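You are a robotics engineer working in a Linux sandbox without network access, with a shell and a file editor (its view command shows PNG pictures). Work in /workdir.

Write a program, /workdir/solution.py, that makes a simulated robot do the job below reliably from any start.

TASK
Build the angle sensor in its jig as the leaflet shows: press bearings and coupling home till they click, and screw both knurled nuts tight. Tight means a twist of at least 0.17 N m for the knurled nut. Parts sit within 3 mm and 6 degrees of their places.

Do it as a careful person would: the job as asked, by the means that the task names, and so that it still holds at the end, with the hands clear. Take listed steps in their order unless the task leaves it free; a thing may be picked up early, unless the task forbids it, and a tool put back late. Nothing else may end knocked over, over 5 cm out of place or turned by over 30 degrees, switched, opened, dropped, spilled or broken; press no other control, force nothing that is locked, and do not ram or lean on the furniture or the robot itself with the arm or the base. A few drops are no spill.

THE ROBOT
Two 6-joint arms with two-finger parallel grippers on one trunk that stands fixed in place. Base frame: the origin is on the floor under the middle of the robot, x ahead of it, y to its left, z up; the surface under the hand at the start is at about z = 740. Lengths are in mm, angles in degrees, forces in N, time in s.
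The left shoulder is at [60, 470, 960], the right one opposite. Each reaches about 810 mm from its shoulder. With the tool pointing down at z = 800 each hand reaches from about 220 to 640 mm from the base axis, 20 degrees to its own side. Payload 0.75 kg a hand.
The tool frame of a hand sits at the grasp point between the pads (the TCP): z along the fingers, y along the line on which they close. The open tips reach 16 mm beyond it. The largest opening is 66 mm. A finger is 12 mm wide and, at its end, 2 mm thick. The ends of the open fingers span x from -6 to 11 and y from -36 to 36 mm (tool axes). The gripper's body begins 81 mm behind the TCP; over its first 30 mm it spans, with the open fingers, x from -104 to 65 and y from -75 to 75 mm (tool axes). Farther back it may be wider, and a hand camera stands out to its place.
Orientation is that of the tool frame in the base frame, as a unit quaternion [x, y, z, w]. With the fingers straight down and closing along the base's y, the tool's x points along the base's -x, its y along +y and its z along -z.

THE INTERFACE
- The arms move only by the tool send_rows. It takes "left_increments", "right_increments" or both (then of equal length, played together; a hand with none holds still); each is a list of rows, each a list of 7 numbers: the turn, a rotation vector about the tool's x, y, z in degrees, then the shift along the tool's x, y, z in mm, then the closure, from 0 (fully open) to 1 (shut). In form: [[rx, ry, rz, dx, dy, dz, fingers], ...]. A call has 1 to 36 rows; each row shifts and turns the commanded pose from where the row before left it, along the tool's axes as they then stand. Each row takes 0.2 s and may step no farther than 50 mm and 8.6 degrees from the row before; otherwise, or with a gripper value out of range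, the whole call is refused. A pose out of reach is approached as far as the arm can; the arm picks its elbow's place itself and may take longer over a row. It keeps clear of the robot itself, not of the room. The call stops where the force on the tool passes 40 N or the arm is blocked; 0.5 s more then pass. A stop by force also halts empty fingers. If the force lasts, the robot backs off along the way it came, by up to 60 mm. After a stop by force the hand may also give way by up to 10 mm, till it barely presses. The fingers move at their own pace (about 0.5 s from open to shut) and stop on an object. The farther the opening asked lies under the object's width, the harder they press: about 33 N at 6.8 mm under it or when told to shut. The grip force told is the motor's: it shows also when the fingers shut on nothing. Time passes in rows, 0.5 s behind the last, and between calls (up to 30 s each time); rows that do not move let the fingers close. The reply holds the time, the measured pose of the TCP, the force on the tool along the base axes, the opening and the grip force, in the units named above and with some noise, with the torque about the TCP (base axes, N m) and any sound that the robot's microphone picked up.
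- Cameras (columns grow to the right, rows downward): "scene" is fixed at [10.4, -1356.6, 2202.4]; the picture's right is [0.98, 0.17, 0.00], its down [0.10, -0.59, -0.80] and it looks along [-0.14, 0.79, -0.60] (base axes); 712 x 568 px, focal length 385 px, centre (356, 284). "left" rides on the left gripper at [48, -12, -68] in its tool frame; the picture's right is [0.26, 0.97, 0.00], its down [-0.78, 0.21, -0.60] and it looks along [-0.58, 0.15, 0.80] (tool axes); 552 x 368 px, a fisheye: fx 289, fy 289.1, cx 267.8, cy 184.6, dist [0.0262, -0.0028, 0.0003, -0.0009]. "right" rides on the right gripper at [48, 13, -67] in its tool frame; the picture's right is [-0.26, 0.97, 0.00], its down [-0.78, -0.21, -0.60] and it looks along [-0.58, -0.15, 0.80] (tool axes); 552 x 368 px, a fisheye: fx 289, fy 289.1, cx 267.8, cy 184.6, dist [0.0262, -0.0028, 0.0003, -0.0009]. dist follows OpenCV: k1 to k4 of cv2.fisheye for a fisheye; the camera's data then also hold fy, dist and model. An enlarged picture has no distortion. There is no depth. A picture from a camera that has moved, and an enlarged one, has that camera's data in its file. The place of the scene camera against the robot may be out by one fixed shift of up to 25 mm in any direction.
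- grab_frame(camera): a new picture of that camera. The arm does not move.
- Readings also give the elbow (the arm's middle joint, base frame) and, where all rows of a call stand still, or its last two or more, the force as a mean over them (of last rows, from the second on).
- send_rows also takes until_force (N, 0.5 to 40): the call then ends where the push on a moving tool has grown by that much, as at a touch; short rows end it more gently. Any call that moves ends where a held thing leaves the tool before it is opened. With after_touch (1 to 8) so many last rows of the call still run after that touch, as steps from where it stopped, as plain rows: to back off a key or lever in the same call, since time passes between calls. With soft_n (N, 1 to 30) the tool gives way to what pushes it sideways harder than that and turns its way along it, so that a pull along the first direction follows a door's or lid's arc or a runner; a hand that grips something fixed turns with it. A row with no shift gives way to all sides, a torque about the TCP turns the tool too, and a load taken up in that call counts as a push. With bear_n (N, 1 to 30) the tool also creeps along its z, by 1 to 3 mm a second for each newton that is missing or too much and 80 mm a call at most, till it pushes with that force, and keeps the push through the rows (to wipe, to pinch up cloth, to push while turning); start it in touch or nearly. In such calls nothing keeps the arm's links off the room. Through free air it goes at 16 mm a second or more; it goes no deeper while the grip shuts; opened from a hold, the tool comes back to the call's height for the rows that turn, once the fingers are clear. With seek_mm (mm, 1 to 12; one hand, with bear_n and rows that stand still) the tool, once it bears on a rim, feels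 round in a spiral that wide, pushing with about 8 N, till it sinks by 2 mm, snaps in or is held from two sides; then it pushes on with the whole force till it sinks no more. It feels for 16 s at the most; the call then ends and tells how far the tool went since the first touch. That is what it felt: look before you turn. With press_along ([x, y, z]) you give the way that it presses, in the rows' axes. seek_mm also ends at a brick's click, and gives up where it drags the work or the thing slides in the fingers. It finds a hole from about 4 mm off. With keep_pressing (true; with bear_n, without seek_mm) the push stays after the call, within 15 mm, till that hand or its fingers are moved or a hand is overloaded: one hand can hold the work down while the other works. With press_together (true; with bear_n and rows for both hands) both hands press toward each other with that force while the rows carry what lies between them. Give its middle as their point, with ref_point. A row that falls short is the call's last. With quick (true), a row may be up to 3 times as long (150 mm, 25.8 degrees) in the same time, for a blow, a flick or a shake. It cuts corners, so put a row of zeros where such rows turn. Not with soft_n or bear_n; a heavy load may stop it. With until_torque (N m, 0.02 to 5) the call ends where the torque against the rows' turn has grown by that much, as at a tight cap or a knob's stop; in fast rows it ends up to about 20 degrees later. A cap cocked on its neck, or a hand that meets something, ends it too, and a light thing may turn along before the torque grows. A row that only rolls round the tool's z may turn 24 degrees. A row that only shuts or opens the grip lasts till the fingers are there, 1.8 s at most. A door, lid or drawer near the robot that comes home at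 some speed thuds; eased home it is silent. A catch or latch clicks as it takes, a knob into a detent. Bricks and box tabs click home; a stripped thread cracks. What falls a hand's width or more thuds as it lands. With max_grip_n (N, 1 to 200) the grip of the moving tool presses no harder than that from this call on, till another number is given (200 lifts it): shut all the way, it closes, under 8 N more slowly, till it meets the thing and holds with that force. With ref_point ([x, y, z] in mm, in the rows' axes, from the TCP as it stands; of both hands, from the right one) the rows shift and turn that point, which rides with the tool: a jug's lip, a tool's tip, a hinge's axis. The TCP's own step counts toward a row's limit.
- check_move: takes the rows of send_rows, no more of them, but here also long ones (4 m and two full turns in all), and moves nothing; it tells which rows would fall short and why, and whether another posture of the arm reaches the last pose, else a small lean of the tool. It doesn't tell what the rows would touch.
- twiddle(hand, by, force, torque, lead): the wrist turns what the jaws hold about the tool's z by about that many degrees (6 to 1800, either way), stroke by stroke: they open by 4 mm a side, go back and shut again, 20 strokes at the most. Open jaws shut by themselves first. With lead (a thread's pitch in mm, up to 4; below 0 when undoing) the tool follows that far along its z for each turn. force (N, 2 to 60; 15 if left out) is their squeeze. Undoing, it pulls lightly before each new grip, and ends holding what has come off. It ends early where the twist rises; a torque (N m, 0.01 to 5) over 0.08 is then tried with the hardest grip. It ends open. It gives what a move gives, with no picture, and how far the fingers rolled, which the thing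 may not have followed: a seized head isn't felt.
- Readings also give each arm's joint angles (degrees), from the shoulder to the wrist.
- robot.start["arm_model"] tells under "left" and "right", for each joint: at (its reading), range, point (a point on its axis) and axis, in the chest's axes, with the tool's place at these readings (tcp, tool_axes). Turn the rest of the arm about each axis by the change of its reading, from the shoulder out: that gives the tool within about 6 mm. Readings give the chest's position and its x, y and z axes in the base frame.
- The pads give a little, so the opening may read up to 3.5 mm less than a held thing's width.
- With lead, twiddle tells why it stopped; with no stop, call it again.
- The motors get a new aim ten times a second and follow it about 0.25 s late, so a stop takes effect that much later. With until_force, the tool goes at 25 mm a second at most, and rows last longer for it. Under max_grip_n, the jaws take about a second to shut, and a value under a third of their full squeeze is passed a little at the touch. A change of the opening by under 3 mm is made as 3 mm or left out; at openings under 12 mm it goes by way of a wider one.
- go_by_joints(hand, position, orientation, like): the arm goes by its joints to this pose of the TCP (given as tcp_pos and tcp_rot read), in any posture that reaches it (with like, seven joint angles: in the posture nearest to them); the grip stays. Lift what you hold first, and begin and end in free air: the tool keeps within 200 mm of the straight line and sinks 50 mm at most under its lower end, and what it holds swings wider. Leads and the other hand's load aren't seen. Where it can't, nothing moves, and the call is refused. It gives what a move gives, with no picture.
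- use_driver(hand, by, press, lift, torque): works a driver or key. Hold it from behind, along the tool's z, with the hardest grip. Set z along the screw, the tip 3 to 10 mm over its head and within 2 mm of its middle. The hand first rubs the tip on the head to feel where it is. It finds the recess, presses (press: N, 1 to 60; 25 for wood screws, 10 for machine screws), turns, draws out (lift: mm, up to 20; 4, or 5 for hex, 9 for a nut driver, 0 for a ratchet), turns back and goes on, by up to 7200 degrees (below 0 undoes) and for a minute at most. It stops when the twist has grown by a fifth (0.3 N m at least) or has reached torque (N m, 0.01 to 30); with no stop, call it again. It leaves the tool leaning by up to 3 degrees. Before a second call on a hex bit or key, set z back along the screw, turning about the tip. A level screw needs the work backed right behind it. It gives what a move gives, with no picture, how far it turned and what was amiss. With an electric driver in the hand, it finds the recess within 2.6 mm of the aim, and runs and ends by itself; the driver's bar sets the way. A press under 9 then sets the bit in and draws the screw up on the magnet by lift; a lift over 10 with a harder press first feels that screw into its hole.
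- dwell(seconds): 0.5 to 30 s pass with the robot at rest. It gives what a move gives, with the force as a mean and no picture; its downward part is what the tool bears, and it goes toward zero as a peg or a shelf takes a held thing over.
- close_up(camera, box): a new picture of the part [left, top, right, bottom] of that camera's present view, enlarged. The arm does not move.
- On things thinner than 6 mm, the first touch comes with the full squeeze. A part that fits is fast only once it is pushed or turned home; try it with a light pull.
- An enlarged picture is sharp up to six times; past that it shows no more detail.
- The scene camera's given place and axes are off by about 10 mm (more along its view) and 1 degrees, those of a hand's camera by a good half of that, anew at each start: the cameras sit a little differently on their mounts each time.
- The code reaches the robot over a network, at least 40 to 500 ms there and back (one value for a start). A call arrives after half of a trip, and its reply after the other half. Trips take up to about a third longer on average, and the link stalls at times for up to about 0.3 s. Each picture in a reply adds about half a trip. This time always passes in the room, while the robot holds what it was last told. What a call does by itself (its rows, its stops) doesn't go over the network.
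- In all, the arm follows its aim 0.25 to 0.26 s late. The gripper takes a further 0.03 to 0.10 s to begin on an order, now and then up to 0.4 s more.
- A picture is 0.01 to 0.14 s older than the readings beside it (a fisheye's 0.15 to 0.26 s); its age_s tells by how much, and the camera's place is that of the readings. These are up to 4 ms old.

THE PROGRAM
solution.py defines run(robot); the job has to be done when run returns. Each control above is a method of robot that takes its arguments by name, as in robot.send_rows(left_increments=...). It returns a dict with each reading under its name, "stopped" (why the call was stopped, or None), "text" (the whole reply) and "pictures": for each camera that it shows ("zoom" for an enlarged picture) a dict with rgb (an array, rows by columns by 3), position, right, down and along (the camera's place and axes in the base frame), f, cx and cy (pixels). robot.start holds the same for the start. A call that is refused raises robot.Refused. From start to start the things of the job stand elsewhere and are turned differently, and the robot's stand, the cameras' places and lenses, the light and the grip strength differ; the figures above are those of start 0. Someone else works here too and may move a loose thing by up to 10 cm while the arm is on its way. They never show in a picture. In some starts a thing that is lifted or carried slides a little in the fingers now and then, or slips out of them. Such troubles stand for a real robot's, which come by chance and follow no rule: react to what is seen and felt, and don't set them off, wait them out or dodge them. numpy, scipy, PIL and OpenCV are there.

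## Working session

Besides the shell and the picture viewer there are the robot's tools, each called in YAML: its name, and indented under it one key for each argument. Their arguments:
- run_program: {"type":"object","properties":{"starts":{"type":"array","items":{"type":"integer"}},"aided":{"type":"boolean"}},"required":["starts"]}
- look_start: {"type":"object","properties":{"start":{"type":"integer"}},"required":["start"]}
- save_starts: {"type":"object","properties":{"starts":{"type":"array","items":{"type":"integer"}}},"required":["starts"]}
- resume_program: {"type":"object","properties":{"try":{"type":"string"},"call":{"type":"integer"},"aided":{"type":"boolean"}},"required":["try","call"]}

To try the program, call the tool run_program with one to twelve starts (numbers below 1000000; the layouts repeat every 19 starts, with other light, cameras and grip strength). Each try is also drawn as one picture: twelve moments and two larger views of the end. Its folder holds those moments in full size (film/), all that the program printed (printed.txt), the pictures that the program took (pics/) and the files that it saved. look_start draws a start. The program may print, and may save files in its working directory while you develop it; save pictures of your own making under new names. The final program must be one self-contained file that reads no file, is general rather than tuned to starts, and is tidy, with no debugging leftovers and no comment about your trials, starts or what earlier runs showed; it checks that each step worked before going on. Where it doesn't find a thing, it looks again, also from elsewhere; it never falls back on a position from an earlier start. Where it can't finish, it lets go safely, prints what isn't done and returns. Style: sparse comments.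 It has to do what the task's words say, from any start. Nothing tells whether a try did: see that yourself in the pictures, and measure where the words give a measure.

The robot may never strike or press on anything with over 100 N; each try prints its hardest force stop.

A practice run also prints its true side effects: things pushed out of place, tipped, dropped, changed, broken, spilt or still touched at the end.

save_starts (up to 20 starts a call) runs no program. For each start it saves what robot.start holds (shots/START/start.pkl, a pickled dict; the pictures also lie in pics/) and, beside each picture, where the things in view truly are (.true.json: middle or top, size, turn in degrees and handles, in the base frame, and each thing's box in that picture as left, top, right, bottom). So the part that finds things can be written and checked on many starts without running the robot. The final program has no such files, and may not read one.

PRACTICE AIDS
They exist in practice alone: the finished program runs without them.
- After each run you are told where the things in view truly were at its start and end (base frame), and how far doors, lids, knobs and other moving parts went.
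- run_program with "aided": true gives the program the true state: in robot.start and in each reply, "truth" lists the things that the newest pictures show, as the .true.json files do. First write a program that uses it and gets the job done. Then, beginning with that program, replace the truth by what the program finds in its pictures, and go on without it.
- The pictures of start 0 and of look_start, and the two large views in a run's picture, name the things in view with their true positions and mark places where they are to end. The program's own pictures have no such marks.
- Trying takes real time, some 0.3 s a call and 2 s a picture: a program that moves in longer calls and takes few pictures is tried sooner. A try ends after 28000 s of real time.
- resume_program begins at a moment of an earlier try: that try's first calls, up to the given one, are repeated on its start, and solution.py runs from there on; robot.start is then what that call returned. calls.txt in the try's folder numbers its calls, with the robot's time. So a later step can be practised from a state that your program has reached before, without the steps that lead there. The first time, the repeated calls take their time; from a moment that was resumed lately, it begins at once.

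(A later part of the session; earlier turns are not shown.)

run_program:
  starts: [45,54,55,56,57,58,59,60,61,62,63,64]
  aided: true

```text
start 45: the program ran to its end; ended at 1359 s after 800 calls; force stops 0; side effects: none; picture: runs/046_start45/film.png
truly, at the start (base frame, mm): red coil middle [540.0, 289.0, 759.0], turned -69.0 degrees; blue coil middle [516.0, 352.0, 759.0], turned -69.0 degrees; red coil middle [623.0, 248.0, 759.0], turned -69.0 degrees; yellow coil middle [565.0, 226.0, 759.0], turned -69.0 degrees; blue coil middle [598.0, 311.0, 759.0], turned -69.0 degrees; sensor rotor middle [485.0, -206.0, 784.0], turned -73.0 degrees; brass collar middle [433.0, -275.0, 751.0], turned -73.0 degrees; bearing bridge middle [573.0, -252.0, 752.0], turned -73.0 degrees; white pillar middle [515.0, -302.0, 767.0], turned -73.0 degrees; white pillar middle [531.0, -354.0, 767.0], turned -73.0 degrees; ball bearing middle [643.0, 372.0, 750.0], turned -69.0 degrees; knurled nut middle [449.0, -324.0, 753.0], turned -73.0 degrees; ball bearing middle [672.0, 297.0, 750.0], turned -69.0 degrees; knurled nut middle [465.0, -378.0, 753.0], turned -73.0 degrees; shaft coupling middle [416.0, -219.0, 759.0], turned -73.0 degrees; rotor parts holder middle [501.0, -274.0, 748.0], turned -73.0 degrees
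truly, at the end (base frame, mm): red coil middle [558.0, -31.0, 773.0], turned -22.0 degrees; blue coil middle [521.0, -31.0, 773.0], turned -46.0 degrees; red coil middle [523.0, 32.0, 773.0], turned -55.0 degrees; yellow coil middle [504.0, 0.0, 773.0], turned -20.0 degrees; blue coil middle [558.0, 31.0, 773.0], turned -86.0 degrees; sensor rotor middle [540.0, 0.0, 797.0], turned 10.0 degrees; bearing bridge middle [540.0, 1.0, 808.0], turned -90.0 degrees; white pillar middle [539.0, -64.0, 781.0], turned -9.0 degrees; white pillar middle [540.0, 65.0, 781.0], turned -96.0 degrees; knurled nut middle [540.0, -64.0, 817.0], turned -4.0 degrees; ball bearing middle [540.0, 1.0, 815.0], turned -110.0 degrees; knurled nut middle [540.0, 64.0, 817.0], turned 16.0 degrees; rotor parts holder middle [501.0, -274.0, 748.0], turned -73.0 degrees; coil holder middle [595.0, 310.0, 743.0], turned -69.0 degrees; stator plate middle [540.0, 0.0, 784.0], turned -90.0 degrees
calls 800 real 1885 cpu 86

start 54: the program ran to its end; ended at 1408 s after 723 calls; force stops 0; side effects: none; picture: runs/046_start54/film.png
truly, at the start (base frame, mm): red coil middle [571.0, 254.0, 759.0], turned -77.0 degrees; red coil middle [646.0, 201.0, 759.0], turned -77.0 degrees; yellow coil middle [586.0, 187.0, 759.0], turned -77.0 degrees; blue coil middle [631.0, 267.0, 759.0], turned -77.0 degrees; sensor rotor middle [508.0, -206.0, 784.0], turned -118.0 degrees; brass collar middle [423.0, -217.0, 751.0], turned -118.0 degrees; bearing bridge middle [537.0, -300.0, 752.0], turned -118.0 degrees; white pillar middle [461.0, -294.0, 767.0], turned -118.0 degrees; white pillar middle [435.0, -342.0, 767.0], turned -118.0 degrees; ball bearing middle [685.0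, 320.0, 750.0], turned -77.0 degrees; knurled nut middle [398.0, -263.0, 753.0], turned -118.0 degrees; ball bearing middle [702.0, 242.0, 750.0], turned -77.0 degrees; knurled nut middle [372.0, -312.0, 753.0], turned -118.0 degrees; shaft coupling middle [450.0, -166.0, 759.0], turned -118.0 degrees; stator plate middle [540.0, 0.0, 784.0], turned -90.0 degrees; rotor parts holder middle [471.0, -265.0, 748.0], turned -118.0 degrees
truly, at the end (base frame, mm): red coil middle [558.0, -31.0, 773.0], turned -131.0 degrees; blue coil middle [522.0, -30.0, 773.0], turned -71.0 degrees; red coil middle [522.0, 32.0, 773.0], turned -90.0 degrees; yellow coil middle [504.0, 1.0, 773.0], turned -32.0 degrees; blue coil middle [558.0, 32.0, 773.0], turned -170.0 degrees; sensor rotor middle [540.0, 1.0, 797.0], turned -36.0 degrees; bearing bridge middle [540.0, 1.0, 808.0], turned -90.0 degrees; white pillar middle [540.0, -63.0, 781.0], turned 12.0 degrees; white pillar middle [540.0, 65.0, 781.0], turned -24.0 degrees; ball bearing middle [540.0, 0.0, 765.0], turned -96.0 degrees; ball bearing middle [540.0, 1.0, 815.0], turned -72.0 degrees; knurled nut middle [540.0, 64.0, 817.0], turned -174.0 degrees; shaft coupling middle [540.0, 1.0, 835.0], turned -155.0 degrees; rotor parts holder middle [470.0, -265.0, 748.0], turned -118.0 degrees; coil holder middle [627.0, 266.0, 743.0], turned -77.0 degrees; stator plate middle [540.0, 0.0, 784.0], turned -90.0 degrees
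calls 723 real 1931 cpu 67

start 55: the program ran to its end; ended at 1341 s after 779 calls; force stops 0; side effects: none; picture: runs/046_start55/film.png
truly, at the start (base frame, mm): red coil middle [492.0, 291.0, 759.0], turned -63.0 degrees; yellow coil middle [517.0, 379.0, 759.0], turned -63.0 degrees; blue coil middle [461.0, 351.0, 759.0], turned -63.0 degrees; red coil middle [578.0, 258.0, 759.0], turned -63.0 degrees; yellow coil middle [523.0, 230.0, 759.0], turned -63.0 degrees; blue coil middle [547.0, 319.0, 759.0], turned -63.0 degrees; sensor rotor middle [566.0, -259.0, 784.0], turned -91.0 degrees; brass collar middle [494.0, -307.0, 751.0], turned -91.0 degrees; bearing bridge middle [634.0, -330.0, 752.0], turned -91.0 degrees; white pillar middle [563.0, -359.0, 767.0], turned -91.0 degrees; white pillar middle [562.0, -414.0, 767.0], turned -91.0 degrees; ball bearing middle [586.0, 383.0, 750.0], turned -63.0 degrees; knurled nut middle [493.0, -359.0, 753.0], turned -91.0 degrees; ball bearing middle [622.0, 312.0, 750.0], turned -63.0 degrees; knurled nut middle [492.0, -415.0, 753.0], turned -91.0 degrees; shaft coupling middle [496.0, -249.0, 759.0], turned -91.0 degrees
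truly, at the end (base frame, mm): red coil middle [558.0, -31.0, 773.0], turned -16.0 degrees; blue coil middle [522.0, -31.0, 773.0], turned -19.0 degrees; red coil middle [522.0, 32.0, 773.0], turned -120.0 degrees; yellow coil middle [504.0, 0.0, 773.0], turned -6.0 degrees; blue coil middle [558.0, 32.0, 773.0], turned -70.0 degrees; sensor rotor middle [540.0, 0.0, 797.0], turned -105.0 degrees; bearing bridge middle [540.0, 0.0, 808.0], turned -90.0 degrees; white pillar middle [540.0, -64.0, 781.0], turned -10.0 degrees; white pillar middle [540.0, 64.0, 781.0], turned -107.0 degrees; ball bearing middle [540.0, 0.0, 765.0], turned -133.0 degrees; knurled nut middle [540.0, -64.0, 817.0], turned -32.0 degrees; ball bearing middle [540.0, 0.0, 815.0], turned -41.0 degrees; knurled nut middle [540.0, 64.0, 817.0], turned -120.0 degrees; shaft coupling middle [540.0, 0.0, 835.0], turned -11.0 degrees; coil holder middle [544.0, 317.0, 743.0], turned -63.0 degrees; rotor parts holder middle [558.0, -329.0, 748.0], turned -91.0 degrees
calls 779 real 1758 cpu 79

start 56: the program ran to its end; ended at 1340 s after 729 calls; force stops 0; side effects: none; picture: runs/046_start56/film.png
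truly, at the start (base frame, mm): red coil middle [425.0, 251.0, 759.0], turned -64.0 degrees; yellow coil middle [450.0, 339.0, 759.0], turned -64.0 degrees; blue coil middle [395.0, 312.0, 759.0], turned -64.0 degrees; red coil middle [510.0, 217.0, 759.0], turned -64.0 degrees; yellow coil middle [455.0, 190.0, 759.0], turned -64.0 degrees; blue coil middle [480.0, 278.0, 759.0], turned -64.0 degrees; sensor rotor middle [477.0, -236.0, 784.0], turned -90.0 degrees; brass collar middle [406.0, -286.0, 751.0], turned -90.0 degrees; bearing bridge middle [546.0, -307.0, 752.0], turned -90.0 degrees; white pillar middle [476.0, -336.0, 767.0], turned -90.0 degrees; white pillar middle [476.0, -391.0, 767.0], turned -90.0 degrees; ball bearing middle [520.0, 342.0, 750.0], turned -64.0 degrees; knurled nut middle [406.0, -338.0, 753.0], turned -90.0 degrees; ball bearing middle [555.0, 271.0, 750.0], turned -64.0 degrees; knurled nut middle [406.0, -394.0, 753.0], turned -90.0 degrees; shaft coupling middle [407.0, -228.0, 759.0], turned -90.0 degrees
truly, at the end (base frame, mm): red coil middle [558.0, -31.0, 773.0], turned -131.0 degrees; yellow coil middle [504.0, 0.0, 773.0], turned 25.0 degrees; blue coil middle [522.0, -31.0, 773.0], turned -160.0 degrees; red coil middle [522.0, 31.0, 773.0], turned -16.0 degrees; blue coil middle [558.0, 32.0, 773.0], turned -51.0 degrees; sensor rotor middle [540.0, 1.0, 797.0], turned -9.0 degrees; bearing bridge middle [541.0, 1.0, 808.0], turned -90.0 degrees; white pillar middle [540.0, -63.0, 781.0], turned 38.0 degrees; white pillar middle [540.0, 65.0, 781.0], turned -114.0 degrees; ball bearing middle [540.0, 0.0, 765.0], turned -14.0 degrees; knurled nut middle [540.0, 64.0, 817.0], turned 6.0 degrees; ball bearing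 middle [541.0, 1.0, 815.0], turned -64.0 degrees; knurled nut middle [540.0, -64.0, 817.0], turned 50.0 degrees; shaft coupling middle [541.0, 1.0, 835.0], turned -12.0 degrees; rotor parts holder middle [471.0, -306.0, 748.0], turned -90.0 degrees; coil holder middle [477.0, 276.0, 743.0], turned -64.0 degrees
calls 729 real 1791 cpu 73

start 57: the program ran to its end; ended at 1466 s after 818 calls; force stops 0; side effects: none; picture: runs/046_start57/film.png
truly, at the start (base frame, mm): red coil middle [402.0, 259.0, 759.0], turned -60.0 degrees; yellow coil middle [421.0, 349.0, 759.0], turned -60.0 degrees; blue coil middle [368.0, 318.0, 759.0], turned -60.0 degrees; red coil middle [490.0, 232.0, 759.0], turned -60.0 degrees; yellow coil middle [437.0, 201.0, 759.0], turned -60.0 degrees; blue coil middle [456.0, 291.0, 759.0], turned -60.0 degrees; sensor rotor middle [543.0, -230.0, 784.0], turned -68.0 degrees; brass collar middle [498.0, -303.0, 751.0], turned -68.0 degrees; bearing bridge middle [635.0, -268.0, 752.0], turned -68.0 degrees; white pillar middle [581.0, -322.0, 767.0], turned -68.0 degrees; white pillar middle [602.0, -373.0, 767.0], turned -68.0 degrees; ball bearing middle [490.0, 358.0, 750.0], turned -60.0 degrees; knurled nut middle [517.0, -351.0, 753.0], turned -68.0 degrees; ball bearing middle [531.0, 289.0, 750.0], turned -60.0 degrees; knurled nut middle [539.0, -403.0, 753.0], turned -68.0 degrees; shaft coupling middle [476.0, -249.0, 759.0], turned -68.0 degrees
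truly, at the end (base frame, mm): red coil middle [557.0, -32.0, 773.0], turned 34.0 degrees; yellow coil middle [504.0, 0.0, 773.0], turned 39.0 degrees; blue coil middle [521.0, -31.0, 773.0], turned -156.0 degrees; red coil middle [522.0, 31.0, 773.0], turned -4.0 degrees; blue coil middle [558.0, 31.0, 773.0], turned -46.0 degrees; sensor rotor middle [540.0, 0.0, 797.0], turned -15.0 degrees; bearing bridge middle [540.0, 0.0, 808.0], turned -90.0 degrees; white pillar middle [540.0, 64.0, 781.0], turned 7.0 degrees; white pillar middle [539.0, -64.0, 781.0], turned 10.0 degrees; knurled nut middle [540.0, -64.0, 817.0], turned 19.0 degrees; ball bearing middle [540.0, 0.0, 815.0], turned -56.0 degrees; knurled nut middle [540.0, 64.0, 817.0], turned -94.0 degrees; shaft coupling middle [540.0, 0.0, 835.0], turned 19.0 degrees; coil holder middle [452.0, 289.0, 743.0], turned -60.0 degrees; rotor parts holder middle [565.0, -297.0, 748.0], turned -68.0 degrees; stator plate middle [540.0, 0.0, 784.0], turned -90.0 degrees
calls 818 real 1975 cpu 72

start 58: the program ran to its end; ended at 1409 s after 816 calls; force stops 0; side effects: none; picture: runs/046_start58/film.png
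truly, at the start (base frame, mm): red coil middle [403.0, 236.0, 759.0], turned -88.0 degrees; yellow coil middle [463.0, 306.0, 759.0], turned -88.0 degrees; blue coil middle [401.0, 304.0, 759.0], turned -88.0 degrees; red coil middle [467.0, 170.0, 759.0], turned -88.0 degrees; yellow coil middle [405.0, 168.0, 759.0], turned -88.0 degrees; blue coil middle [465.0, 238.0, 759.0], turned -88.0 degrees; sensor rotor middle [519.0, -235.0, 784.0], turned -88.0 degrees; brass collar middle [451.0, -288.0, 751.0], turned -88.0 degrees; bearing bridge middle [591.0, -302.0, 752.0], turned -88.0 degrees; white pillar middle [523.0, -335.0, 767.0], turned -88.0 degrees; white pillar middle [525.0, -390.0, 767.0], turned -88.0 degrees; knurled nut middle [453.0, -340.0, 753.0], turned -88.0 degrees; ball bearing middle [530.0, 200.0, 750.0], turned -88.0 degrees; knurled nut middle [455.0, -396.0, 753.0], turned -88.0 degrees; shaft coupling middle [448.0, -230.0, 759.0], turned -88.0 degrees; stator plate middle [540.0, 0.0, 784.0], turned -90.0 degrees
truly, at the end (base frame, mm): red coil middle [558.0, -31.0, 773.0], turned -12.0 degrees; yellow coil middle [504.0, 1.0, 773.0], turned -1.0 degrees; blue coil middle [522.0, -31.0, 773.0], turned -4.0 degrees; red coil middle [522.0, 31.0, 773.0], turned -22.0 degrees; blue coil middle [558.0, 31.0, 773.0], turned 175.0 degrees; sensor rotor middle [540.0, 0.0, 797.0], turned -30.0 degrees; bearing bridge middle [540.0, -1.0, 808.0], turned -90.0 degrees; white pillar middle [539.0, -64.0, 781.0], turned 45.0 degrees; white pillar middle [541.0, 64.0, 781.0], turned -113.0 degrees; knurled nut middle [540.0, -64.0, 817.0], turned 4.0 degrees; ball bearing middle [540.0, -1.0, 815.0], turned -154.0 degrees; knurled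 nut middle [540.0, 64.0, 817.0], turned -125.0 degrees; shaft coupling middle [540.0, 0.0, 835.0], turned -4.0 degrees; coil holder middle [461.0, 238.0, 743.0], turned -88.0 degrees; rotor parts holder middle [516.0, -305.0, 748.0], turned -88.0 degrees; stator plate middle [540.0, 0.0, 784.0], turned -90.0 degrees
calls 816 real 1949 cpu 86

start 59: the program ran to its end; ended at 1293 s after 766 calls; force stops 0; side effects: none; picture: runs/046_start59/film.png
truly, at the start (base frame, mm): red coil middle [522.0, 279.0, 759.0], turned -87.0 degrees; blue coil middle [519.0, 347.0, 759.0], turned -87.0 degrees; red coil middle [588.0, 214.0, 759.0], turned -87.0 degrees; yellow coil middle [526.0, 211.0, 759.0], turned -87.0 degrees; blue coil middle [584.0, 282.0, 759.0], turned -87.0 degrees; sensor rotor middle [485.0, -217.0, 784.0], turned -76.0 degrees; brass collar middle [430.0, -283.0, 751.0], turned -76.0 degrees; bearing bridge middle [570.0, -268.0, 752.0], turned -76.0 degrees; white pillar middle [510.0, -314.0, 767.0], turned -76.0 degrees; white pillar middle [523.0, -368.0, 767.0], turned -76.0 degrees; ball bearing middle [646.0, 325.0, 750.0], turned -87.0 degrees; knurled nut middle [442.0, -333.0, 753.0], turned -76.0 degrees; ball bearing middle [650.0, 246.0, 750.0], turned -87.0 degrees; knurled nut middle [456.0, -387.0, 753.0], turned -76.0 degrees; shaft coupling middle [416.0, -226.0, 759.0], turned -76.0 degrees; rotor parts holder middle [498.0, -286.0, 748.0], turned -76.0 degrees
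truly, at the end (base frame, mm): yellow coil middle [504.0, 0.0, 773.0], turned -140.0 degrees; blue coil middle [522.0, -31.0, 773.0], turned -60.0 degrees; red coil middle [522.0, 31.0, 773.0], turned -63.0 degrees; blue coil middle [558.0, 31.0, 773.0], turned -101.0 degrees; sensor rotor middle [540.0, 0.0, 797.0], turned 25.0 degrees; bearing bridge middle [541.0, 0.0, 808.0], turned -90.0 degrees; white pillar middle [540.0, -63.0, 781.0], turned 10.0 degrees; white pillar middle [541.0, 64.0, 781.0], turned -107.0 degrees; ball bearing middle [540.0, 0.0, 765.0], turned -126.0 degrees; knurled nut middle [540.0, -64.0, 817.0], turned 23.0 degrees; ball bearing middle [541.0, 0.0, 815.0], turned -75.0 degrees; knurled nut middle [540.0, 64.0, 817.0], turned 23.0 degrees; rotor parts holder middle [498.0, -286.0, 748.0], turned -76.0 degrees; coil holder middle [580.0, 282.0, 743.0], turned -87.0 degrees; stator plate middle [540.0, 0.0, 784.0], turned -90.0 degrees
calls 766 real 1821 cpu 67

start 60: the program ran to its end; ended at 1572 s after 825 calls; force stops 0; side effects: none; picture: runs/046_start60/film.png
truly, at the start (base frame, mm): red coil middle [553.0, 330.0, 759.0], turned -123.0 degrees; yellow coil middle [642.0, 353.0, 759.0], turned -123.0 degrees; blue coil middle [590.0, 387.0, 759.0], turned -123.0 degrees; red coil middle [568.0, 239.0, 759.0], turned -123.0 degrees; yellow coil middle [516.0, 273.0, 759.0], turned -123.0 degrees; blue coil middle [605.0, 296.0, 759.0], turned -123.0 degrees; sensor rotor middle [503.0, -208.0, 784.0], turned -90.0 degrees; brass collar middle [433.0, -257.0, 751.0], turned -90.0 degrees; bearing bridge middle [572.0, -278.0, 752.0], turned -90.0 degrees; white pillar middle [502.0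, -308.0, 767.0], turned -90.0 degrees; white pillar middle [502.0, -363.0, 767.0], turned -90.0 degrees; ball bearing middle [681.0, 295.0, 750.0], turned -123.0 degrees; knurled nut middle [432.0, -309.0, 753.0], turned -90.0 degrees; ball bearing middle [637.0, 228.0, 750.0], turned -123.0 degrees; knurled nut middle [432.0, -365.0, 753.0], turned -90.0 degrees; shaft coupling middle [433.0, -199.0, 759.0], turned -90.0 degrees
truly, at the end (base frame, mm): red coil middle [558.0, -31.0, 773.0], turned 164.0 degrees; yellow coil middle [504.0, 0.0, 773.0], turned -175.0 degrees; blue coil middle [522.0, -31.0, 773.0], turned 153.0 degrees; red coil middle [522.0, 32.0, 773.0], turned -91.0 degrees; blue coil middle [558.0, 31.0, 773.0], turned -136.0 degrees; sensor rotor middle [540.0, 0.0, 797.0], turned -38.0 degrees; bearing bridge middle [540.0, 0.0, 808.0], turned -90.0 degrees; white pillar middle [539.0, -64.0, 781.0], turned 17.0 degrees; white pillar middle [540.0, 64.0, 781.0], turned -115.0 degrees; ball bearing middle [540.0, 0.0, 815.0], turned -106.0 degrees; knurled nut middle [540.0, -64.0, 817.0], turned -22.0 degrees; ball bearing middle [540.0, 0.0, 765.0], turned -110.0 degrees; knurled nut middle [540.0, 64.0, 817.0], turned -137.0 degrees; shaft coupling middle [540.0, 0.0, 835.0], turned -6.0 degrees; rotor parts holder middle [497.0, -277.0, 748.0], turned -91.0 degrees; coil holder middle [602.0, 298.0, 743.0], turned -123.0 degrees
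calls 825 real 2046 cpu 81

start 61: the program ran to its end; ended at 1300 s after 790 calls; force stops 0; side effects: none; picture: runs/046_start61/film.png
truly, at the start (base frame, mm): red coil middle [568.0, 269.0, 759.0], turned -78.0 degrees; yellow coil middle [615.0, 348.0, 759.0], turned -78.0 degrees; blue coil middle [554.0, 335.0, 759.0], turned -78.0 degrees; red coil middle [642.0, 214.0, 759.0], turned -78.0 degrees; yellow coil middle [581.0, 202.0, 759.0], turned -78.0 degrees; blue coil middle [628.0, 281.0, 759.0], turned -78.0 degrees; sensor rotor middle [595.0, -228.0, 784.0], turned -114.0 degrees; brass collar middle [511.0, -246.0, 751.0], turned -114.0 degrees; bearing bridge middle [631.0, -321.0, 752.0], turned -114.0 degrees; white pillar middle [555.0, -320.0, 767.0], turned -114.0 degrees; white pillar middle [532.0, -370.0, 767.0], turned -114.0 degrees; ball bearing middle [683.0, 333.0, 750.0], turned -78.0 degrees; knurled nut middle [490.0, -293.0, 753.0], turned -114.0 degrees; ball bearing middle [699.0, 255.0, 750.0], turned -78.0 degrees; knurled nut middle [467.0, -344.0, 753.0], turned -114.0 degrees; shaft coupling middle [534.0, -193.0, 759.0], turned -114.0 degrees
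truly, at the end (base frame, mm): red coil middle [557.0, -31.0, 773.0], turned -136.0 degrees; blue coil middle [521.0, -31.0, 773.0], turned -163.0 degrees; red coil middle [521.0, 31.0, 773.0], turned -101.0 degrees; yellow coil middle [503.0, 0.0, 773.0], turned -31.0 degrees; blue coil middle [557.0, 31.0, 773.0], turned -176.0 degrees; sensor rotor middle [539.0, 0.0, 797.0], turned -151.0 degrees; bearing bridge middle [540.0, 0.0, 808.0], turned -89.0 degrees; white pillar middle [539.0, -64.0, 781.0], turned -142.0 degrees; white pillar middle [539.0, 64.0, 781.0], turned -27.0 degrees; knurled nut middle [540.0, -64.0, 817.0], turned -19.0 degrees; ball bearing middle [540.0, 0.0, 815.0], turned -105.0 degrees; knurled nut middle [540.0, 64.0, 817.0], turned -44.0 degrees; shaft coupling middle [539.0, 0.0, 835.0], turned -41.0 degrees; rotor parts holder middle [562.0, -290.0, 748.0], turned -114.0 degrees; coil holder middle [624.0, 280.0, 743.0], turned -78.0 degrees; stator plate middle [540.0, 0.0, 784.0], turned -90.0 degrees
calls 790 real 1777 cpu 66

start 62: the program ran to its end; ended at 1388 s after 748 calls; force stops 1, the hardest at 40 N; side effects: none; picture: runs/046_start62/film.png
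truly, at the start (base frame, mm): red coil middle [564.0, 271.0, 759.0], turned -72.0 degrees; yellow coil middle [602.0, 355.0, 759.0], turned -72.0 degrees; blue coil middle [543.0, 336.0, 759.0], turned -72.0 degrees; red coil middle [644.0, 226.0, 759.0], turned -72.0 degrees; yellow coil middle [585.0, 206.0, 759.0], turned -72.0 degrees; blue coil middle [623.0, 290.0, 759.0], turned -72.0 degrees; sensor rotor middle [527.0, -212.0, 784.0], turned -105.0 degrees; brass collar middle [446.0, -242.0, 751.0], turned -105.0 degrees; bearing bridge middle [576.0, -298.0, 752.0], turned -105.0 degrees; white pillar middle [500.0, -309.0, 767.0], turned -105.0 degrees; white pillar middle [486.0, -362.0, 767.0], turned -105.0 degrees; ball bearing middle [671.0, 348.0, 750.0], turned -72.0 degrees; knurled nut middle [432.0, -292.0, 753.0], turned -105.0 degrees; ball bearing middle [696.0, 272.0, 750.0], turned -72.0 degrees; knurled nut middle [417.0, -346.0, 753.0], turned -105.0 degrees; shaft coupling middle [461.0, -186.0, 759.0], turned -105.0 degrees
truly, at the end (base frame, mm): red coil middle [558.0, -30.0, 773.0], turned -126.0 degrees; yellow coil middle [576.0, 1.0, 773.0], turned -50.0 degrees; blue coil middle [522.0, -30.0, 773.0], turned -51.0 degrees; red coil middle [522.0, 32.0, 773.0], turned -85.0 degrees; yellow coil middle [504.0, 1.0, 773.0], turned -106.0 degrees; blue coil middle [558.0, 32.0, 773.0], turned -165.0 degrees; sensor rotor middle [540.0, 1.0, 797.0], turned -46.0 degrees; bearing bridge middle [540.0, 1.0, 808.0], turned -90.0 degrees; white pillar middle [540.0, -63.0, 781.0], turned 14.0 degrees; white pillar middle [540.0, 65.0, 781.0], turned -23.0 degrees; ball bearing middle [540.0, 0.0, 765.0], turned -100.0 degrees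; knurled nut middle [540.0, -64.0, 817.0], turned 59.0 degrees; ball bearing middle [540.0, 1.0, 815.0], turned -75.0 degrees; knurled nut middle [540.0, 64.0, 817.0], turned -172.0 degrees; shaft coupling middle [461.0, -186.0, 759.0], turned -105.0 degrees; stator plate middle [540.0, 0.0, 784.0], turned -90.0 degrees
EXC Traceback (most recent call last):
  File "solution.py", line 872, in run
    try: main(R)
         ~~~~^^^
  File "solution.py", line 1622, in run
    go(robot, j)
    ~~^^^^^^^^^^
  File "solution.py", line 903, in go
    action(*args); keep(robot, j, 's%d' % (i + 1))
    ~~~~~~^^^^^^^
  File "solution.py", line 1505, in fit_nut
    raise Lost('a nut keeps coming off its stud')
<run_path>.Lost: a nut keeps coming off its stud

calls 748 real 1758 cpu 324

start 63: the program ran to its end; ended at 1505 s after 830 calls; force stops 0; side effects: none; picture: runs/046_start63/film.png
truly, at the start (base frame, mm): red coil middle [485.0, 265.0, 759.0], turned -103.0 degrees; yellow coil middle [561.0, 316.0, 759.0], turned -103.0 degrees; blue coil middle [501.0, 331.0, 759.0], turned -103.0 degrees; red coil middle [530.0, 184.0, 759.0], turned -103.0 degrees; yellow coil middle [469.0, 198.0, 759.0], turned -103.0 degrees; blue coil middle [545.0, 250.0, 759.0], turned -103.0 degrees; sensor rotor middle [617.0, -213.0, 784.0], turned -103.0 degrees; brass collar middle [538.0, -245.0, 751.0], turned -103.0 degrees; bearing bridge middle [669.0, -297.0, 752.0], turned -103.0 degrees; white pillar middle [594.0, -310.0, 767.0], turned -103.0 degrees; white pillar middle [582.0, -363.0, 767.0], turned -103.0 degrees; ball bearing middle [617.0, 274.0, 750.0], turned -103.0 degrees; knurled nut middle [526.0, -296.0, 753.0], turned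 -103.0 degrees; ball bearing middle [598.0, 196.0, 750.0], turned -103.0 degrees; knurled nut middle [513.0, -350.0, 753.0], turned -103.0 degrees; shaft coupling middle [551.0, -189.0, 759.0], turned -103.0 degrees
truly, at the end (base frame, mm): red coil middle [558.0, -31.0, 773.0], turned -50.0 degrees; yellow coil middle [504.0, 1.0, 773.0], turned -60.0 degrees; blue coil middle [522.0, -30.0, 773.0], turned 178.0 degrees; red coil middle [522.0, 32.0, 773.0], turned -150.0 degrees; blue coil middle [558.0, 32.0, 773.0], turned -106.0 degrees; sensor rotor middle [540.0, 1.0, 797.0], turned -139.0 degrees; bearing bridge middle [540.0, 1.0, 808.0], turned -90.0 degrees; white pillar middle [540.0, -63.0, 781.0], turned -11.0 degrees; white pillar middle [540.0, 65.0, 781.0], turned -25.0 degrees; knurled nut middle [540.0, -64.0, 817.0], turned -145.0 degrees; ball bearing middle [540.0, 1.0, 815.0], turned -74.0 degrees; knurled nut middle [540.0, 64.0, 817.0], turned -133.0 degrees; shaft coupling middle [540.0, 1.0, 835.0], turned -155.0 degrees; coil holder middle [542.0, 251.0, 743.0], turned -103.0 degrees; rotor parts holder middle [596.0, -280.0, 748.0], turned -103.0 degrees; stator plate middle [540.0, 0.0, 784.0], turned -90.0 degrees
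calls 830 real 2139 cpu 220

start 64: the program ran to its end; ended at 1497 s after 897 calls; force stops 0; side effects: none; picture: runs/046_start64/film.png
truly, at the start (base frame, mm): red coil middle [540.0, 289.0, 759.0], turned -69.0 degrees; yellow coil middle [573.0, 375.0, 759.0], turned -69.0 degrees; blue coil middle [516.0, 353.0, 759.0], turned -69.0 degrees; red coil middle [623.0, 248.0, 759.0], turned -69.0 degrees; yellow coil middle [565.0, 226.0, 759.0], turned -69.0 degrees; blue coil middle [598.0, 312.0, 759.0], turned -69.0 degrees; sensor rotor middle [485.0, -206.0, 784.0], turned -73.0 degrees; brass collar middle [433.0, -275.0, 751.0], turned -73.0 degrees; bearing bridge middle [573.0, -252.0, 752.0], turned -73.0 degrees; white pillar middle [515.0, -301.0, 767.0], turned -73.0 degrees; white pillar middle [531.0, -354.0, 767.0], turned -73.0 degrees; knurled nut middle [449.0, -324.0, 753.0], turned -73.0 degrees; ball bearing middle [672.0, 298.0, 750.0], turned -69.0 degrees; knurled nut middle [466.0, -378.0, 753.0], turned -73.0 degrees; shaft coupling middle [416.0, -219.0, 759.0], turned -73.0 degrees; stator plate middle [540.0, 0.0, 784.0], turned -90.0 degrees
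truly, at the end (base frame, mm): blue coil middle [522.0, -31.0, 773.0], turned -46.0 degrees; red coil middle [522.0, 32.0, 773.0], turned -56.0 degrees; yellow coil middle [504.0, 1.0, 773.0], turned -19.0 degrees; blue coil middle [558.0, 31.0, 773.0], turned -171.0 degrees; sensor rotor middle [540.0, 1.0, 797.0], turned -19.0 degrees; bearing bridge middle [540.0, 1.0, 808.0], turned -90.0 degrees; white pillar middle [539.0, -63.0, 781.0], turned -6.0 degrees; white pillar middle [540.0, 65.0, 781.0], turned -96.0 degrees; ball bearing middle [540.0, 0.0, 765.0], turned -60.0 degrees; knurled nut middle [540.0, -64.0, 817.0], turned 27.0 degrees; ball bearing middle [540.0, 1.0, 815.0], turned -108.0 degrees; knurled nut middle [540.0, 64.0, 817.0], turned 19.0 degrees; rotor parts holder middle [501.0, -274.0, 748.0], turned -73.0 degrees; coil holder middle [594.0, 310.0, 743.0], turned -69.0 degrees; stator plate middle [540.0, 0.0, 784.0], turned -90.0 degrees
calls 897 real 2138 cpu 70
```

```bash
cd /workdir; for s in 45 54 55 56 57 58 59 60 61 62 63 64; do echo "== $s"; grep 'Once more\|ALL DONE\|  stall\|TWIST' runs/046_start$s/out.txt | cut -c1-170; done
```

```text
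== 45
Once more, since the coil is not where it was
  stall [ 1.3  -1.52 32.12] [ 0.11 -0.35 -0.22]
Once more, since stopped in row 3 (left hand): the held thing left the tool; the commanded pose is now the measured one
  TWIST 0.44 0.01 [np.float64(0.12), np.float64(0.14)] 50.03278065215318
  TWIST 0.39 0.0 [np.float64(0.18), np.float64(0.18)] 50.01562812680879
  TWIST 0.42 0.03 [np.float64(0.28), np.float64(0.31)] 50.00002540496678
ALL DONE 1358.5
== 54
  TWIST 0.29 0.02 [np.float64(0.26), np.float64(0.3)] 50.40782389504602
  TWIST 0.39 0.02 [np.float64(0.25), np.float64(0.26)] 49.988734912176255
ALL DONE 1407.7
== 55
Once more, since stopped in row 9 (left hand): the held thing left the tool; the commanded pose is now the measured one
  stall [-0.76 -0.95 28.06] [ 0.31  0.38 -0.16]
  TWIST 0.3 -0.02 [np.float64(0.23), np.float64(0.31)] 50.287665910786245
  TWIST 0.32 0.01 [np.float64(0.21), np.float64(0.29)] 49.99489358424455
ALL DONE 1340.5
== 56
  TWIST 0.34 -0.02 [np.float64(0.29), np.float64(0.31)] 50.09256024914737
  TWIST 0.27 0.03 [np.float64(0.18), np.float64(0.28)] 49.964916842557614
ALL DONE 1339.6
== 57
  TWIST 0.26 0.03 [np.float64(0.25), np.float64(0.27)] 50.1501207716592
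  TWIST 0.26 0.01 [np.float64(0.2), np.float64(0.17)] 50.05974063633255
  TWIST 0.35 0.02 [np.float64(0.27), np.float64(0.31)] 50.44702039536264
ALL DONE 1465.7
== 58
Once more, since the nut is not where it was
  TWIST 0.25 0.02 [np.float64(0.3), np.float64(0.24)] 49.98423704254378
  TWIST 0.27 0.02 [np.float64(0.25), np.float64(0.23)] 49.68959866551313
  TWIST 0.45 0.0 [np.float64(0.17), np.float64(0.16)] 50.11419280238465
  TWIST 0.43 0.02 [np.float64(0.2), np.float64(0.17)] 50.05675811495439
ALL DONE 1409.2
== 59
  stall [ 0.08  0.43 50.42] [-0.42  0.23 -0.26]
  TWIST 0.28 0.02 [np.float64(0.24), np.float64(0.22)] 50.120912108775315
  TWIST 0.34 0.01 [np.float64(0.09), np.float64(0.06)] 50.05902068950002
  TWIST 0.39 0.03 [np.float64(0.31), np.float64(0.35)] 49.96048436382023
ALL DONE 1293.1
== 60
Once more, since the coil is not where it was
  stall [-0.63  0.21  5.65] [ 0.49  3.11 -0.18]
  TWIST 0.21 -0.01 [np.float64(0.17), np.float64(0.17)] 50.18730142545883
  TWIST 0.46 0.02 [np.float64(0.25), np.float64(0.2)] 50.123577774706064
  TWIST 0.33 -0.01 [np.float64(0.23), np.float64(0.24)] 50.1474685166404
  TWIST 0.41 0.04 [np.float64(0.22), np.float64(0.41)] 50.30434876099275
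ALL DONE 1571.4
== 61
  stall [-0.22  0.19 26.2 ] [-0.09  2.15 -0.02]
  stall [-0.5   0.23 29.98] [-0.02 -0.23  0.03]
  TWIST 0.36 -0.03 [np.float64(0.14), np.float64(0.14)] 50.067126419782994
  TWIST 0.35 0.0 [np.float64(0.17), np.float64(0.15)] 50.1207650893889
  TWIST 0.23 0.0 [np.float64(0.27), np.float64(0.23)] 50.10236586989197
  TWIST 0.35 0.0 [np.float64(0.11), np.float64(0.09)] 49.9736004407996
ALL DONE 1299.8
== 62
Once more, since stopped in row 2 (right hand): the force on the tool passed its limit at 40 N (the readings are from after the stop); the commanded pose is now the measu
Once more, since the bridge is not where it was
Once more, since the bearing is not where it was
  TWIST 0.36 0.03 [np.float64(0.27), np.float64(0.29)] 50.01539709745066
Once more, since stopped in row 10 (right hand): the held thing left the tool; the commanded pose is now the measured one
Once more, since the nut lies otherwise than it seemed
Once more, since the nut lies otherwise than it seemed
Once more, since the nut lies otherwise than it seemed
== 63
Once more, since the coil is not where it was
  stall [ 0.15  0.18 26.07] [-0.08  2.24 -0.12]
  stall [-0.12 -1.3  33.65] [0.1  2.77 0.29]
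Once more, since stopped in row 18 (right hand): the held thing left the tool; the commanded pose is now the measured one
Once more, since stopped in row 5 (left hand): the held thing left the tool; the commanded pose is now the measured one
  TWIST 0.46 0.03 [np.float64(0.14), np.float64(0.18)] 50.06386090832336
  TWIST 0.39 0.04 [np.float64(0.17), np.float64(0.23)] 50.128321736314206
  TWIST 0.41 0.03 [np.float64(0.16), np.float64(0.18)] 49.800470686341896
  TWIST 0.3 0.0 [np.float64(0.16), np.float64(0.19)] 49.67024401059359
ALL DONE 1505.0
== 64
  TWIST 0.37 0.03 [np.float64(0.13), np.float64(0.11)] 50.19378793479723
  TWIST 0.35 -0.04 [np.float64(0.07), np.float64(0.11)] 50.165552991504
  TWIST 0.28 0.05 [np.float64(0.13), np.float64(0.25)] 50.02967447634785
  TWIST 0.24 0.03 [np.float64(0.28), np.float64(0.21)] 50.081051908958784
  TWIST 0.26 0.08 [np.float64(0.29), np.float64(0.26)] 50.15849112086562
  TWIST 0.25 0.01 [np.float64(0.26), np.float64(0.3)] 50.18474292114104
ALL DONE 1497.2
```

```bash
cd /workdir && awk '/MOUNT nut/{f=1} f' runs/046_start62/out.txt | grep -v 'sight\|  leg' | cut -c1-220 | tail -120
```

```text
  examine 0.74 [ 0.04  0.2   0.    0.    0.   -0.  ]
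  examine 0.69 [ 0.14  0.1   0.05 -0.   -0.    0.  ]
  down t 863.2 miss [ 1.08 -0.07  0.24  0.01 -0.02 -0.03] F [-1.1 -0.1 -1.9] gap 39.1 0.0  []
  shut t 864.6 miss [ 0.87 -0.22  0.35  0.09 -0.01  0.15] F [-1.17  0.13  0.  ] gap 23.5 32.7  []
  load share 0.58 [ 0.15 -0.3   0.15 -0.04  0.16 -0.01] proof 31.3 31.3
  seat merit 6.26
  load share 0.59 [ 0.14 -0.28  0.08  0.2  -0.27 -0.01] proof 31.8 31.8
  load share 0.60 [-0.11 -0.2  -0.02 -0.45  0.22  0.  ] proof 33.4 33.4
  hover [-0.14 -0.47 65.56] 885.3
  lower to 55.6 extra 0.0 [ 0.08  1.29 55.93] F [-8.1 -8.4  2.3]
INSPECT nut 0.77 [-0.64  0.03  0.24 -0.44 -0.29 -0.  ] [([540.0, 64.0, 823.0], 0)]
CHECKPOINT nut1 call 563
arc 40 [-100  -95  -90  -85  -80  -75  -70  -65  -60  -55  -50  -45  -40  -35  -30  -25  -20  -15  -10   -5    0    5   10   15   20]
  nut z 55.60 share 0.70 55.597533147526406
  nut z 55.60 share 0.65 55.60359780359056
  nut z 55.27 share 0.67 55.25464810869721
  nut z 54.92 share 0.68 55.014851698352686
  nut z 54.68 share 0.68 54.69740172186937
  nut z 53.70 share 0.68 53.83605764020456
  nut z 52.84 share 0.70 52.8419494835681
  nut z 51.84 share 0.69 51.873515323387096
  nut z 50.87 share 0.68 50.97982752828591
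  nut z 50.65 share 0.68 50.628049452188634
  nut z 50.29 share 0.67 50.376464801983616
  nut z 50.04 share 0.69 50.022068606531775
  nut z 50.02 share 0.70 49.99552975097674
  nut z 50.00 share 0.70 50.07116672511131
  nut z 50.07 share 0.70 50.01539709745066
  TWIST 0.36 0.03 [np.float64(0.27), np.float64(0.29)] 50.01539709745066
CHECKPOINT s14 call 653
== MOUNT nut None 1111.8 653
plan nut 13.17 [ 431.55 -291.2   743.58] [ 0.12 -0.48 -0.87]
  examine 0.63 [-0.18  0.23 -0.02  0.    0.   -0.01]
  examine 0.68 [ 0.18  0.06 -0.01  0.    0.   -0.01]
  down t 1128.4 miss [-0.02 -0.35  0.4  -0.08  0.27  0.16] F [-2.1 -2.   2.3] gap 39.4 0.0  []
  shut t 1129.8 miss [ 0.97 -0.22  0.69  0.05  0.02  0.14] F [-1.51 -1.56  0.11] gap 23.8 32.7  []
  load share 0.70 [ 0.03 -0.3   0.39 -0.01  0.3  -0.  ] proof 40.7 40.7
  seat merit 9.34
Once more, since stopped in row 10 (right hand): the held thing left the tool; the commanded pose is now the measured one
TROUBLE [('nut', 'missing')] 1142.6 [ 440.62 -262.92  942.12] 6.0 [('knurled nut', [466.0, -261.0, 753.0], 180, -10.0), ('knurled nut', [540.0, 64.0, 817.0], 0, -172.0)]
CHECKPOINT t670 call 670
  option share 0.56 like 0.93 old 0.01 False [ 462.83 -259.43  752.15] [-0.    0.02 -1.  ]
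  option share 0.31 like 0.00 old 0.12 False [584.99 -92.51 757.03] [-0.03 -0.01 -1.  ]
found nut 0.5484883834428645 (array([ 462.86, -259.55,  759.15]), array([-0.  ,  0.02, -1.  ])) 673
plan nut -8.45 [ 462.86 -259.55  759.15] [ 0.32 -0.57  0.76]
turn over 1 [[-0.17 -0.61 -0.78]
 [ 0.2   0.75 -0.63]]
  examine 0.56 [  -0.97   -0.9    18.95    0.   -179.64   -1.75]
Once more, since the nut lies otherwise than it seemed
TROUBLE [('nut', 'loose')] 1186.2 [ 463.26 -270.13  805.55] 40.0 [('knurled nut', [466.0, -261.0, 753.0], 180, -10.0), ('knurled nut', [540.0, 64.0, 817.0], 0, -172.0)]
CHECKPOINT t677 call 677
plan nut 13.17 [ 463.75 -260.14  740.13] [ 0.34 -0.36 -0.87]
  examine 0.50 [  0.33   1.5   16.42  -0.01 177.27  -4.54]
Once more, since the nut lies otherwise than it seemed
TROUBLE [('nut', 'loose')] 1202.2 [ 459.66 -258.44  808.56] 40.0 [('knurled nut', [466.0, -261.0, 753.0], 180, -10.0), ('knurled nut', [540.0, 64.0, 817.0], 0, -172.0)]
CHECKPOINT t682 call 682
plan nut -8.68 [ 464.21 -258.58  756.57] [ 0.29 -0.34  0.9 ]
turn over 9 [[-0.51  0.73  0.44]
 [-0.26  0.36 -0.9 ]]
  examine 0.70 [ -0.35  -0.37  17.17  -0.07 178.16   2.75]
Once more, since the nut lies otherwise than it seemed
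TROUBLE [('nut', 'loose')] 1225.4 [ 471.3  -269.83  802.2 ] 40.0 [('knurled nut', [466.0, -261.0, 753.0], 180, -10.0), ('knurled nut', [540.0, 64.0, 817.0], 0, -172.0)]
CHECKPOINT t686 call 686
plan nut 13.18 [ 465.4  -260.43  739.49] [ 0.47 -0.36 -0.81]
  examine 0.59 [-1.24  1.2   0.36  4.91  4.29  0.03]
  examine 0.52 [-0.52  0.33  0.28  0.5   0.9   0.  ]
  down t 1239.0 miss [ 0.22 -1.07 -0.57  0.08  0.15  0.18] F [-2.9 -2.5  2. ] gap 40.0 0.0  []
  shut t 1240.4 miss [-0.37 -1.74  0.02 -0.22  0.37  0.2 ] F [-1.64 -1.48  0.33] gap 23.6 32.7  []
  load share 0.50 [ 0.37 -0.43  0.3  -0.8  -0.06 -0.  ] proof 23.7 23.7
  seat merit 9.30
  load share 0.48 [ 0.09 -0.26 -0.05 -0.71 -0.09 -0.01] proof 22.2 22.2
  load share 0.46 [ 0.11 -0.06  0.   -0.12 -0.19  0.  ] proof 20.8 20.8
  hover [ 0.06  0.18 63.86] 1258.6
  lower to 55.6 extra 0.0 [ 0.16  0.03 58.81] F [0.4 0.7 2. ]
  lower to 55.6 extra 2.0 [-0.33 -0.2  57.61] F [ 0.  -0.3  0.6]
  lower to 55.6 extra 4.0 [-1.11 -1.14 55.28] F [-1.4 -2.4  4.1]
INSPECT nut 0.37 [-0.04 -0.7   0.21 -1.   -1.81  0.  ] [([540.0, -64.0, 817.0], 180)]
CHECKPOINT nut0 call 714
arc 35 [-20 -15 -10  -5   0   5  10  15  20  25  30  35  40  45  50  55  60  65  70  75  80  85  90  95 100]
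  nut z 55.60 share 0.27 55.59426091169223
== MOUNT nut None 1275.2 718
  option share 0.36 like 0.82 old 0.11 True [540.3  -61.53 818.96] [ 0.03 -0.01  1.  ]
found nut 0.3888771180203238 (array([540.08, -61.46, 811.96]), array([ 0.03, -0.01,  1.  ])) 721
  option share 0.40 like 0.77 old 0.12 True [540.97 -60.98 817.54] [0.07 0.   1.  ]
  option share 0.33 like 0.47 old 0.27 False [ 746.   -253.85  753.99] [1.   0.   0.03]
found nut 0.42710208851644105 (array([540.48, -61.01, 810.56]), array([0.07, 0.  , 1.  ])) 724
CHECKPOINT nut0 call 724
arc 35 [-20 -15 -10  -5   0   5  10  15  20  25  30  35  40  45  50  55  60  65  70  75  80  85  90  95 100]
  nut z 55.60 share 0.29 55.46003682986532
== MOUNT nut None 1313.3 728
  option share 0.36 like 0.79 old 0.10 True [540.62 -61.74 818.71] [ 0.03 -0.    1.  ]
found nut 0.3901065840397072 (array([540.42, -61.72, 811.71]), array([ 0.03, -0.  ,  1.  ])) 731
  option share 0.35 like 0.80 old 0.11 True [540.34 -61.89 818.77] [0.04 0.02 1.  ]
  option share 0.31 like 0.00 old 0.23 False [738.08 -44.03 747.45] [ 0.05  0.02 -1.  ]
found nut 0.3813833696438798 (array([540.05, -62.02, 811.78]), array([0.04, 0.02, 1.  ])) 734
CHECKPOINT nut0 call 734
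arc 35 [-20 -15 -10  -5   0   5  10  15  20  25  30  35  40  45  50  55  60  65  70  75  80  85  90  95 100]
  nut z 55.60 share 0.27 55.300523154613984
== MOUNT nut None 1350.8 738
  option share 0.36 like 0.77 old 0.10 True [540.41 -61.4  818.53] [0.03 0.   1.  ]
found nut 0.3849792887737312 (array([540.22, -61.41, 811.53]), array([0.03, 0.  , 1.  ])) 741
  option share 0.47 like 0.00 old 0.10 False [531.41 -10.61 818.15] [-0.04  0.14  0.99]
  option share 0.36 like 0.75 old 0.12 True [540.52 -61.42 818.55] [ 0.03 -0.    1.  ]
found nut 0.38923881952162004 (array([540.31, -61.38, 811.55]), array([ 0.03, -0.  ,  1.  ])) 744
CHECKPOINT nut0 call 744
arc 35 [-20 -15 -10  -5   0   5  10  15  20  25  30  35  40  45  50  55  60  65  70  75  80  85  90  95 100]
  nut z 55.60 share 0.27 55.276241024903356
Traceback (most recent call last):
  File "solution.py", line 872, in run
    try: main(R)
         ~~~~^^^
  File "solution.py", line 1622, in run
    go(robot, j)
    ~~^^^^^^^^^^
  File "solution.py", line 903, in go
    action(*args); keep(robot, j, 's%d' % (i + 1))
    ~~~~~~^^^^^^^
  File "solution.py", line 1505, in fit_nut
    raise Lost('a nut keeps coming off its stud')
<run_path>.Lost: a nut keeps coming off its stud
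```

```bash
cd /workdir && grep -B25 -A32 'passed its limit' runs/046_start62/out.txt | cut -c1-200
```

```text
  sight plate share 0.63 odd 0.9 [-0.26 -0.03  0.12 -0.02  0.02  0.02] [0.11 0.11 0.14 0.09 0.1  0.08]
  hover [ 0.83 -0.07 64.02] 571.4
  lower to 55.3 extra 0.0 [-0.49 -0.55 57.43] F [0.6 1.7 1.3]
  lower to 55.3 extra 2.0 [-0.5  -0.59 54.95] F [2.6 2.8 2.2]
  lower to 47.0 extra 0.0 [-0.43 -0.99 48.63] F [-4.3 -3.7  1.1]
  lower to 40.6 extra 0.0 [-0.79 -0.53 42.76] F [1.7 1.4 1.5]
  lower to 34.8 extra 0.0 [-0.93 -0.45 35.86] F [0.9 1.5 1.5]
  lower to 27.9 extra 0.0 [-0.68 -0.1  29.19] F [1.1 1.1 1.4]
  lower to 21.2 extra 0.0 [-0.78 -0.74 22.78] F [1.1 0.3 1.8]
  lower to 14.8 extra 0.0 [-0.59 -0.96 16.6 ] F [0.4 1.1 1.7]
  lower to 8.6 extra 0.0 [-0.02  0.37  9.94] F [-0.5  0.2  2.2]
  lower to 1.9 extra 0.0 [-0.34 -0.53  4.17] F [-0.1 -0.2  2.3]
  lower to 0.0 extra 0.0 [-0.35 -0.32  3.26] F [-4.6 -3.8  1.3]
  lower to 0.0 extra 2.0 [-0.01 -0.26  1.25] F [-2.7 -2.3  2.2]
  lower to 0.0 extra 3.3 [-0.2  -0.35 -0.01] F [-0.4  1.2  6.4]
  sight plate share 0.61 odd 1.3 [ 0.42 -0.18  0.17  0.02 -0.1   0.04] [0.09 0.1  0.11 0.08 0.09 0.09]
INSPECT pillar 0.76 [ 0.18  0.1  -0.12 -0.1  -0.14  0.  ] [([540.0, -64.0, 781.0], 0)]
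CHECKPOINT s11 call 405
== MOUNT bridge None 596.5 405
plan bridge 9.10 [ 575.1  -296.96  743.34] [ 0.69 -0.13 -0.71]
  sight kit tray share 0.75 odd 0.5 [ 0.01 -0.21  0.19 -0.07 -0.01 -0.03] [0.36 0.39 0.31 0.09 0.14 0.15]
  examine 0.72 [-0.24 -0.28 -0.11  0.01  0.   -0.32]
  sight kit tray share 0.62 odd 1.1 [ 0.26  0.3   0.09 -0.03 -0.01 -0.05] [0.3  0.33 0.26 0.08 0.14 0.14]
  examine 0.72 [ 0.1  -0.03 -0.07  0.01  0.01  0.11]
  down t 608.5 miss [ 0.49  0.32  0.82 -0.12  0.21 -0.12] F [-2.9 -1.4  3.2] gap 44.9 0.0  []
Once more, since stopped in row 2 (right hand): the force on the tool passed its limit at 40 N (the readings are from after the stop); the commanded pose is now the measured one
TROUBLE [] 616.3 [ 550.25 -304.07  825.62] 42.2 []
CHECKPOINT t417 call 417
plan bridge 5.55 [ 575.1  -298.08  742.96] [ 0.41  0.28 -0.87]
  sight kit tray share 0.76 odd 0.9 [ 0.03 -0.5   0.03 -0.07 -0.08  0.06] [0.22 0.37 0.3  0.11 0.14 0.12]
  examine 0.29 [-0.   -0.59  0.01  0.03 -0.   -1.1 ]
Once more, since the bridge is not where it was
TROUBLE [('bridge', 'missing')] 626.2 [ 574.44 -300.21  814.26] 45.2 [('bearing bridge', [578.0, -298.0, 752.0], 0, -113.0)]
CHECKPOINT t421 call 421
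  sight kit tray share 0.77 odd 2.7 [ 0.26  0.14  0.59  0.11 -0.05 -0.06] [0.16 0.16 0.21 0.1  0.11 0.08]
  sight plate share 0.57 odd 1.0 [-0.67  0.16  0.15  0.05  0.04  0.  ] [0.29 0.37 0.37 0.11 0.13 0.16]
  option share 0.70 like 0.96 old 0.37 False [ 578.39 -299.01  749.2 ] [ 0.02 -0.01  1.  ]
  option share 0.41 like 0.96 old 0.22 False [ 584.79 -282.87  750.63] [ 0.03 -0.01  1.  ]
found bridge 0.5183672556096899 (array([ 578.25, -298.97,  743.2 ]), array([ 0.02, -0.01,  1.  ])) 424
  sight kit tray share 0.80 odd 0.2 [-0.07 -0.04 -0.09 -0.01  0.02  0.04] [0.17 0.18 0.25 0.1  0.11 0.09]
  sight plate share 0.60 odd 0.8 [-0.3  -0.12 -0.08 -0.01  0.   -0.03] [0.21 0.33 0.33 0.11 0.12 0.14]
  option share 0.67 like 0.96 old 0.37 False [ 578.58 -298.77  748.5 ] [ 0.02 -0.01  1.  ]
  option share 0.37 like 0.84 old 0.19 False [ 590.21 -266.22  752.26] [-0.11  0.03  0.99]
  option share 0.33 like 0.91 old 0.20 False [ 567.05 -319.09  753.08] [-0.07  0.04  1.  ]
  option share 0.30 like 0.00 old 0.11 False [ 485.27 -370.23  751.95] [ 0.08 -0.03  1.  ]
found bridge 0.4967260845796615 (array([ 578.47, -298.74,  742.5 ]), array([ 0.02, -0.01,  1.  ])) 427
plan bridge 4.30 [ 578.47 -298.74  742.5 ] [ 0.43  0.23 -0.87]
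  sight kit tray share 0.78 odd 0.4 [-0.22 -0.12  0.15 -0.04  0.03  0.02] [0.19 0.33 0.24 0.1  0.13 0.11]
  examine 0.71 [-0.03  0.13  0.36 -0.15  0.72  0.12]
  sight kit tray share 0.74 odd 0.2 [-0.01  0.04  0.1   0.02  0.01 -0.  ] [0.19 0.32 0.23 0.1  0.13 0.12]
  examine 0.69 [-0.06 -0.08  0.04 -0.16 -0.27  0.25]
  down t 707.1 miss [ 0.7   0.18  0.7  -0.03 -0.01  0.12] F [-4.2 -2.3  2.6] gap 45.1 0.1  []
  shut t 708.5 miss [ 0.44  0.66  0.7  -0.01 -0.12  0.11] F [-1.07 -0.09  0.78] gap 36.2 32.4  []
  load share 0.68 [-0.48 -0.59  0.1  -0.25  0.44  2.85] proof 120.7 120.7
  seat merit 5.57
  load share 0.68 [-0.18 -0.11 -0.1  -0.07  0.06  0.08] proof 120.8 120.8
  sight plate share 0.64 odd 1.5 [-0.48  0.4   0.09  0.05  0.05  0.08] [0.12 0.1  0.16 0.1  0.13 0.09]
  load share 0.66 [-0.05 -0.04 -0.01 -0.09  0.12  0.02] proof 116.4 116.4
```

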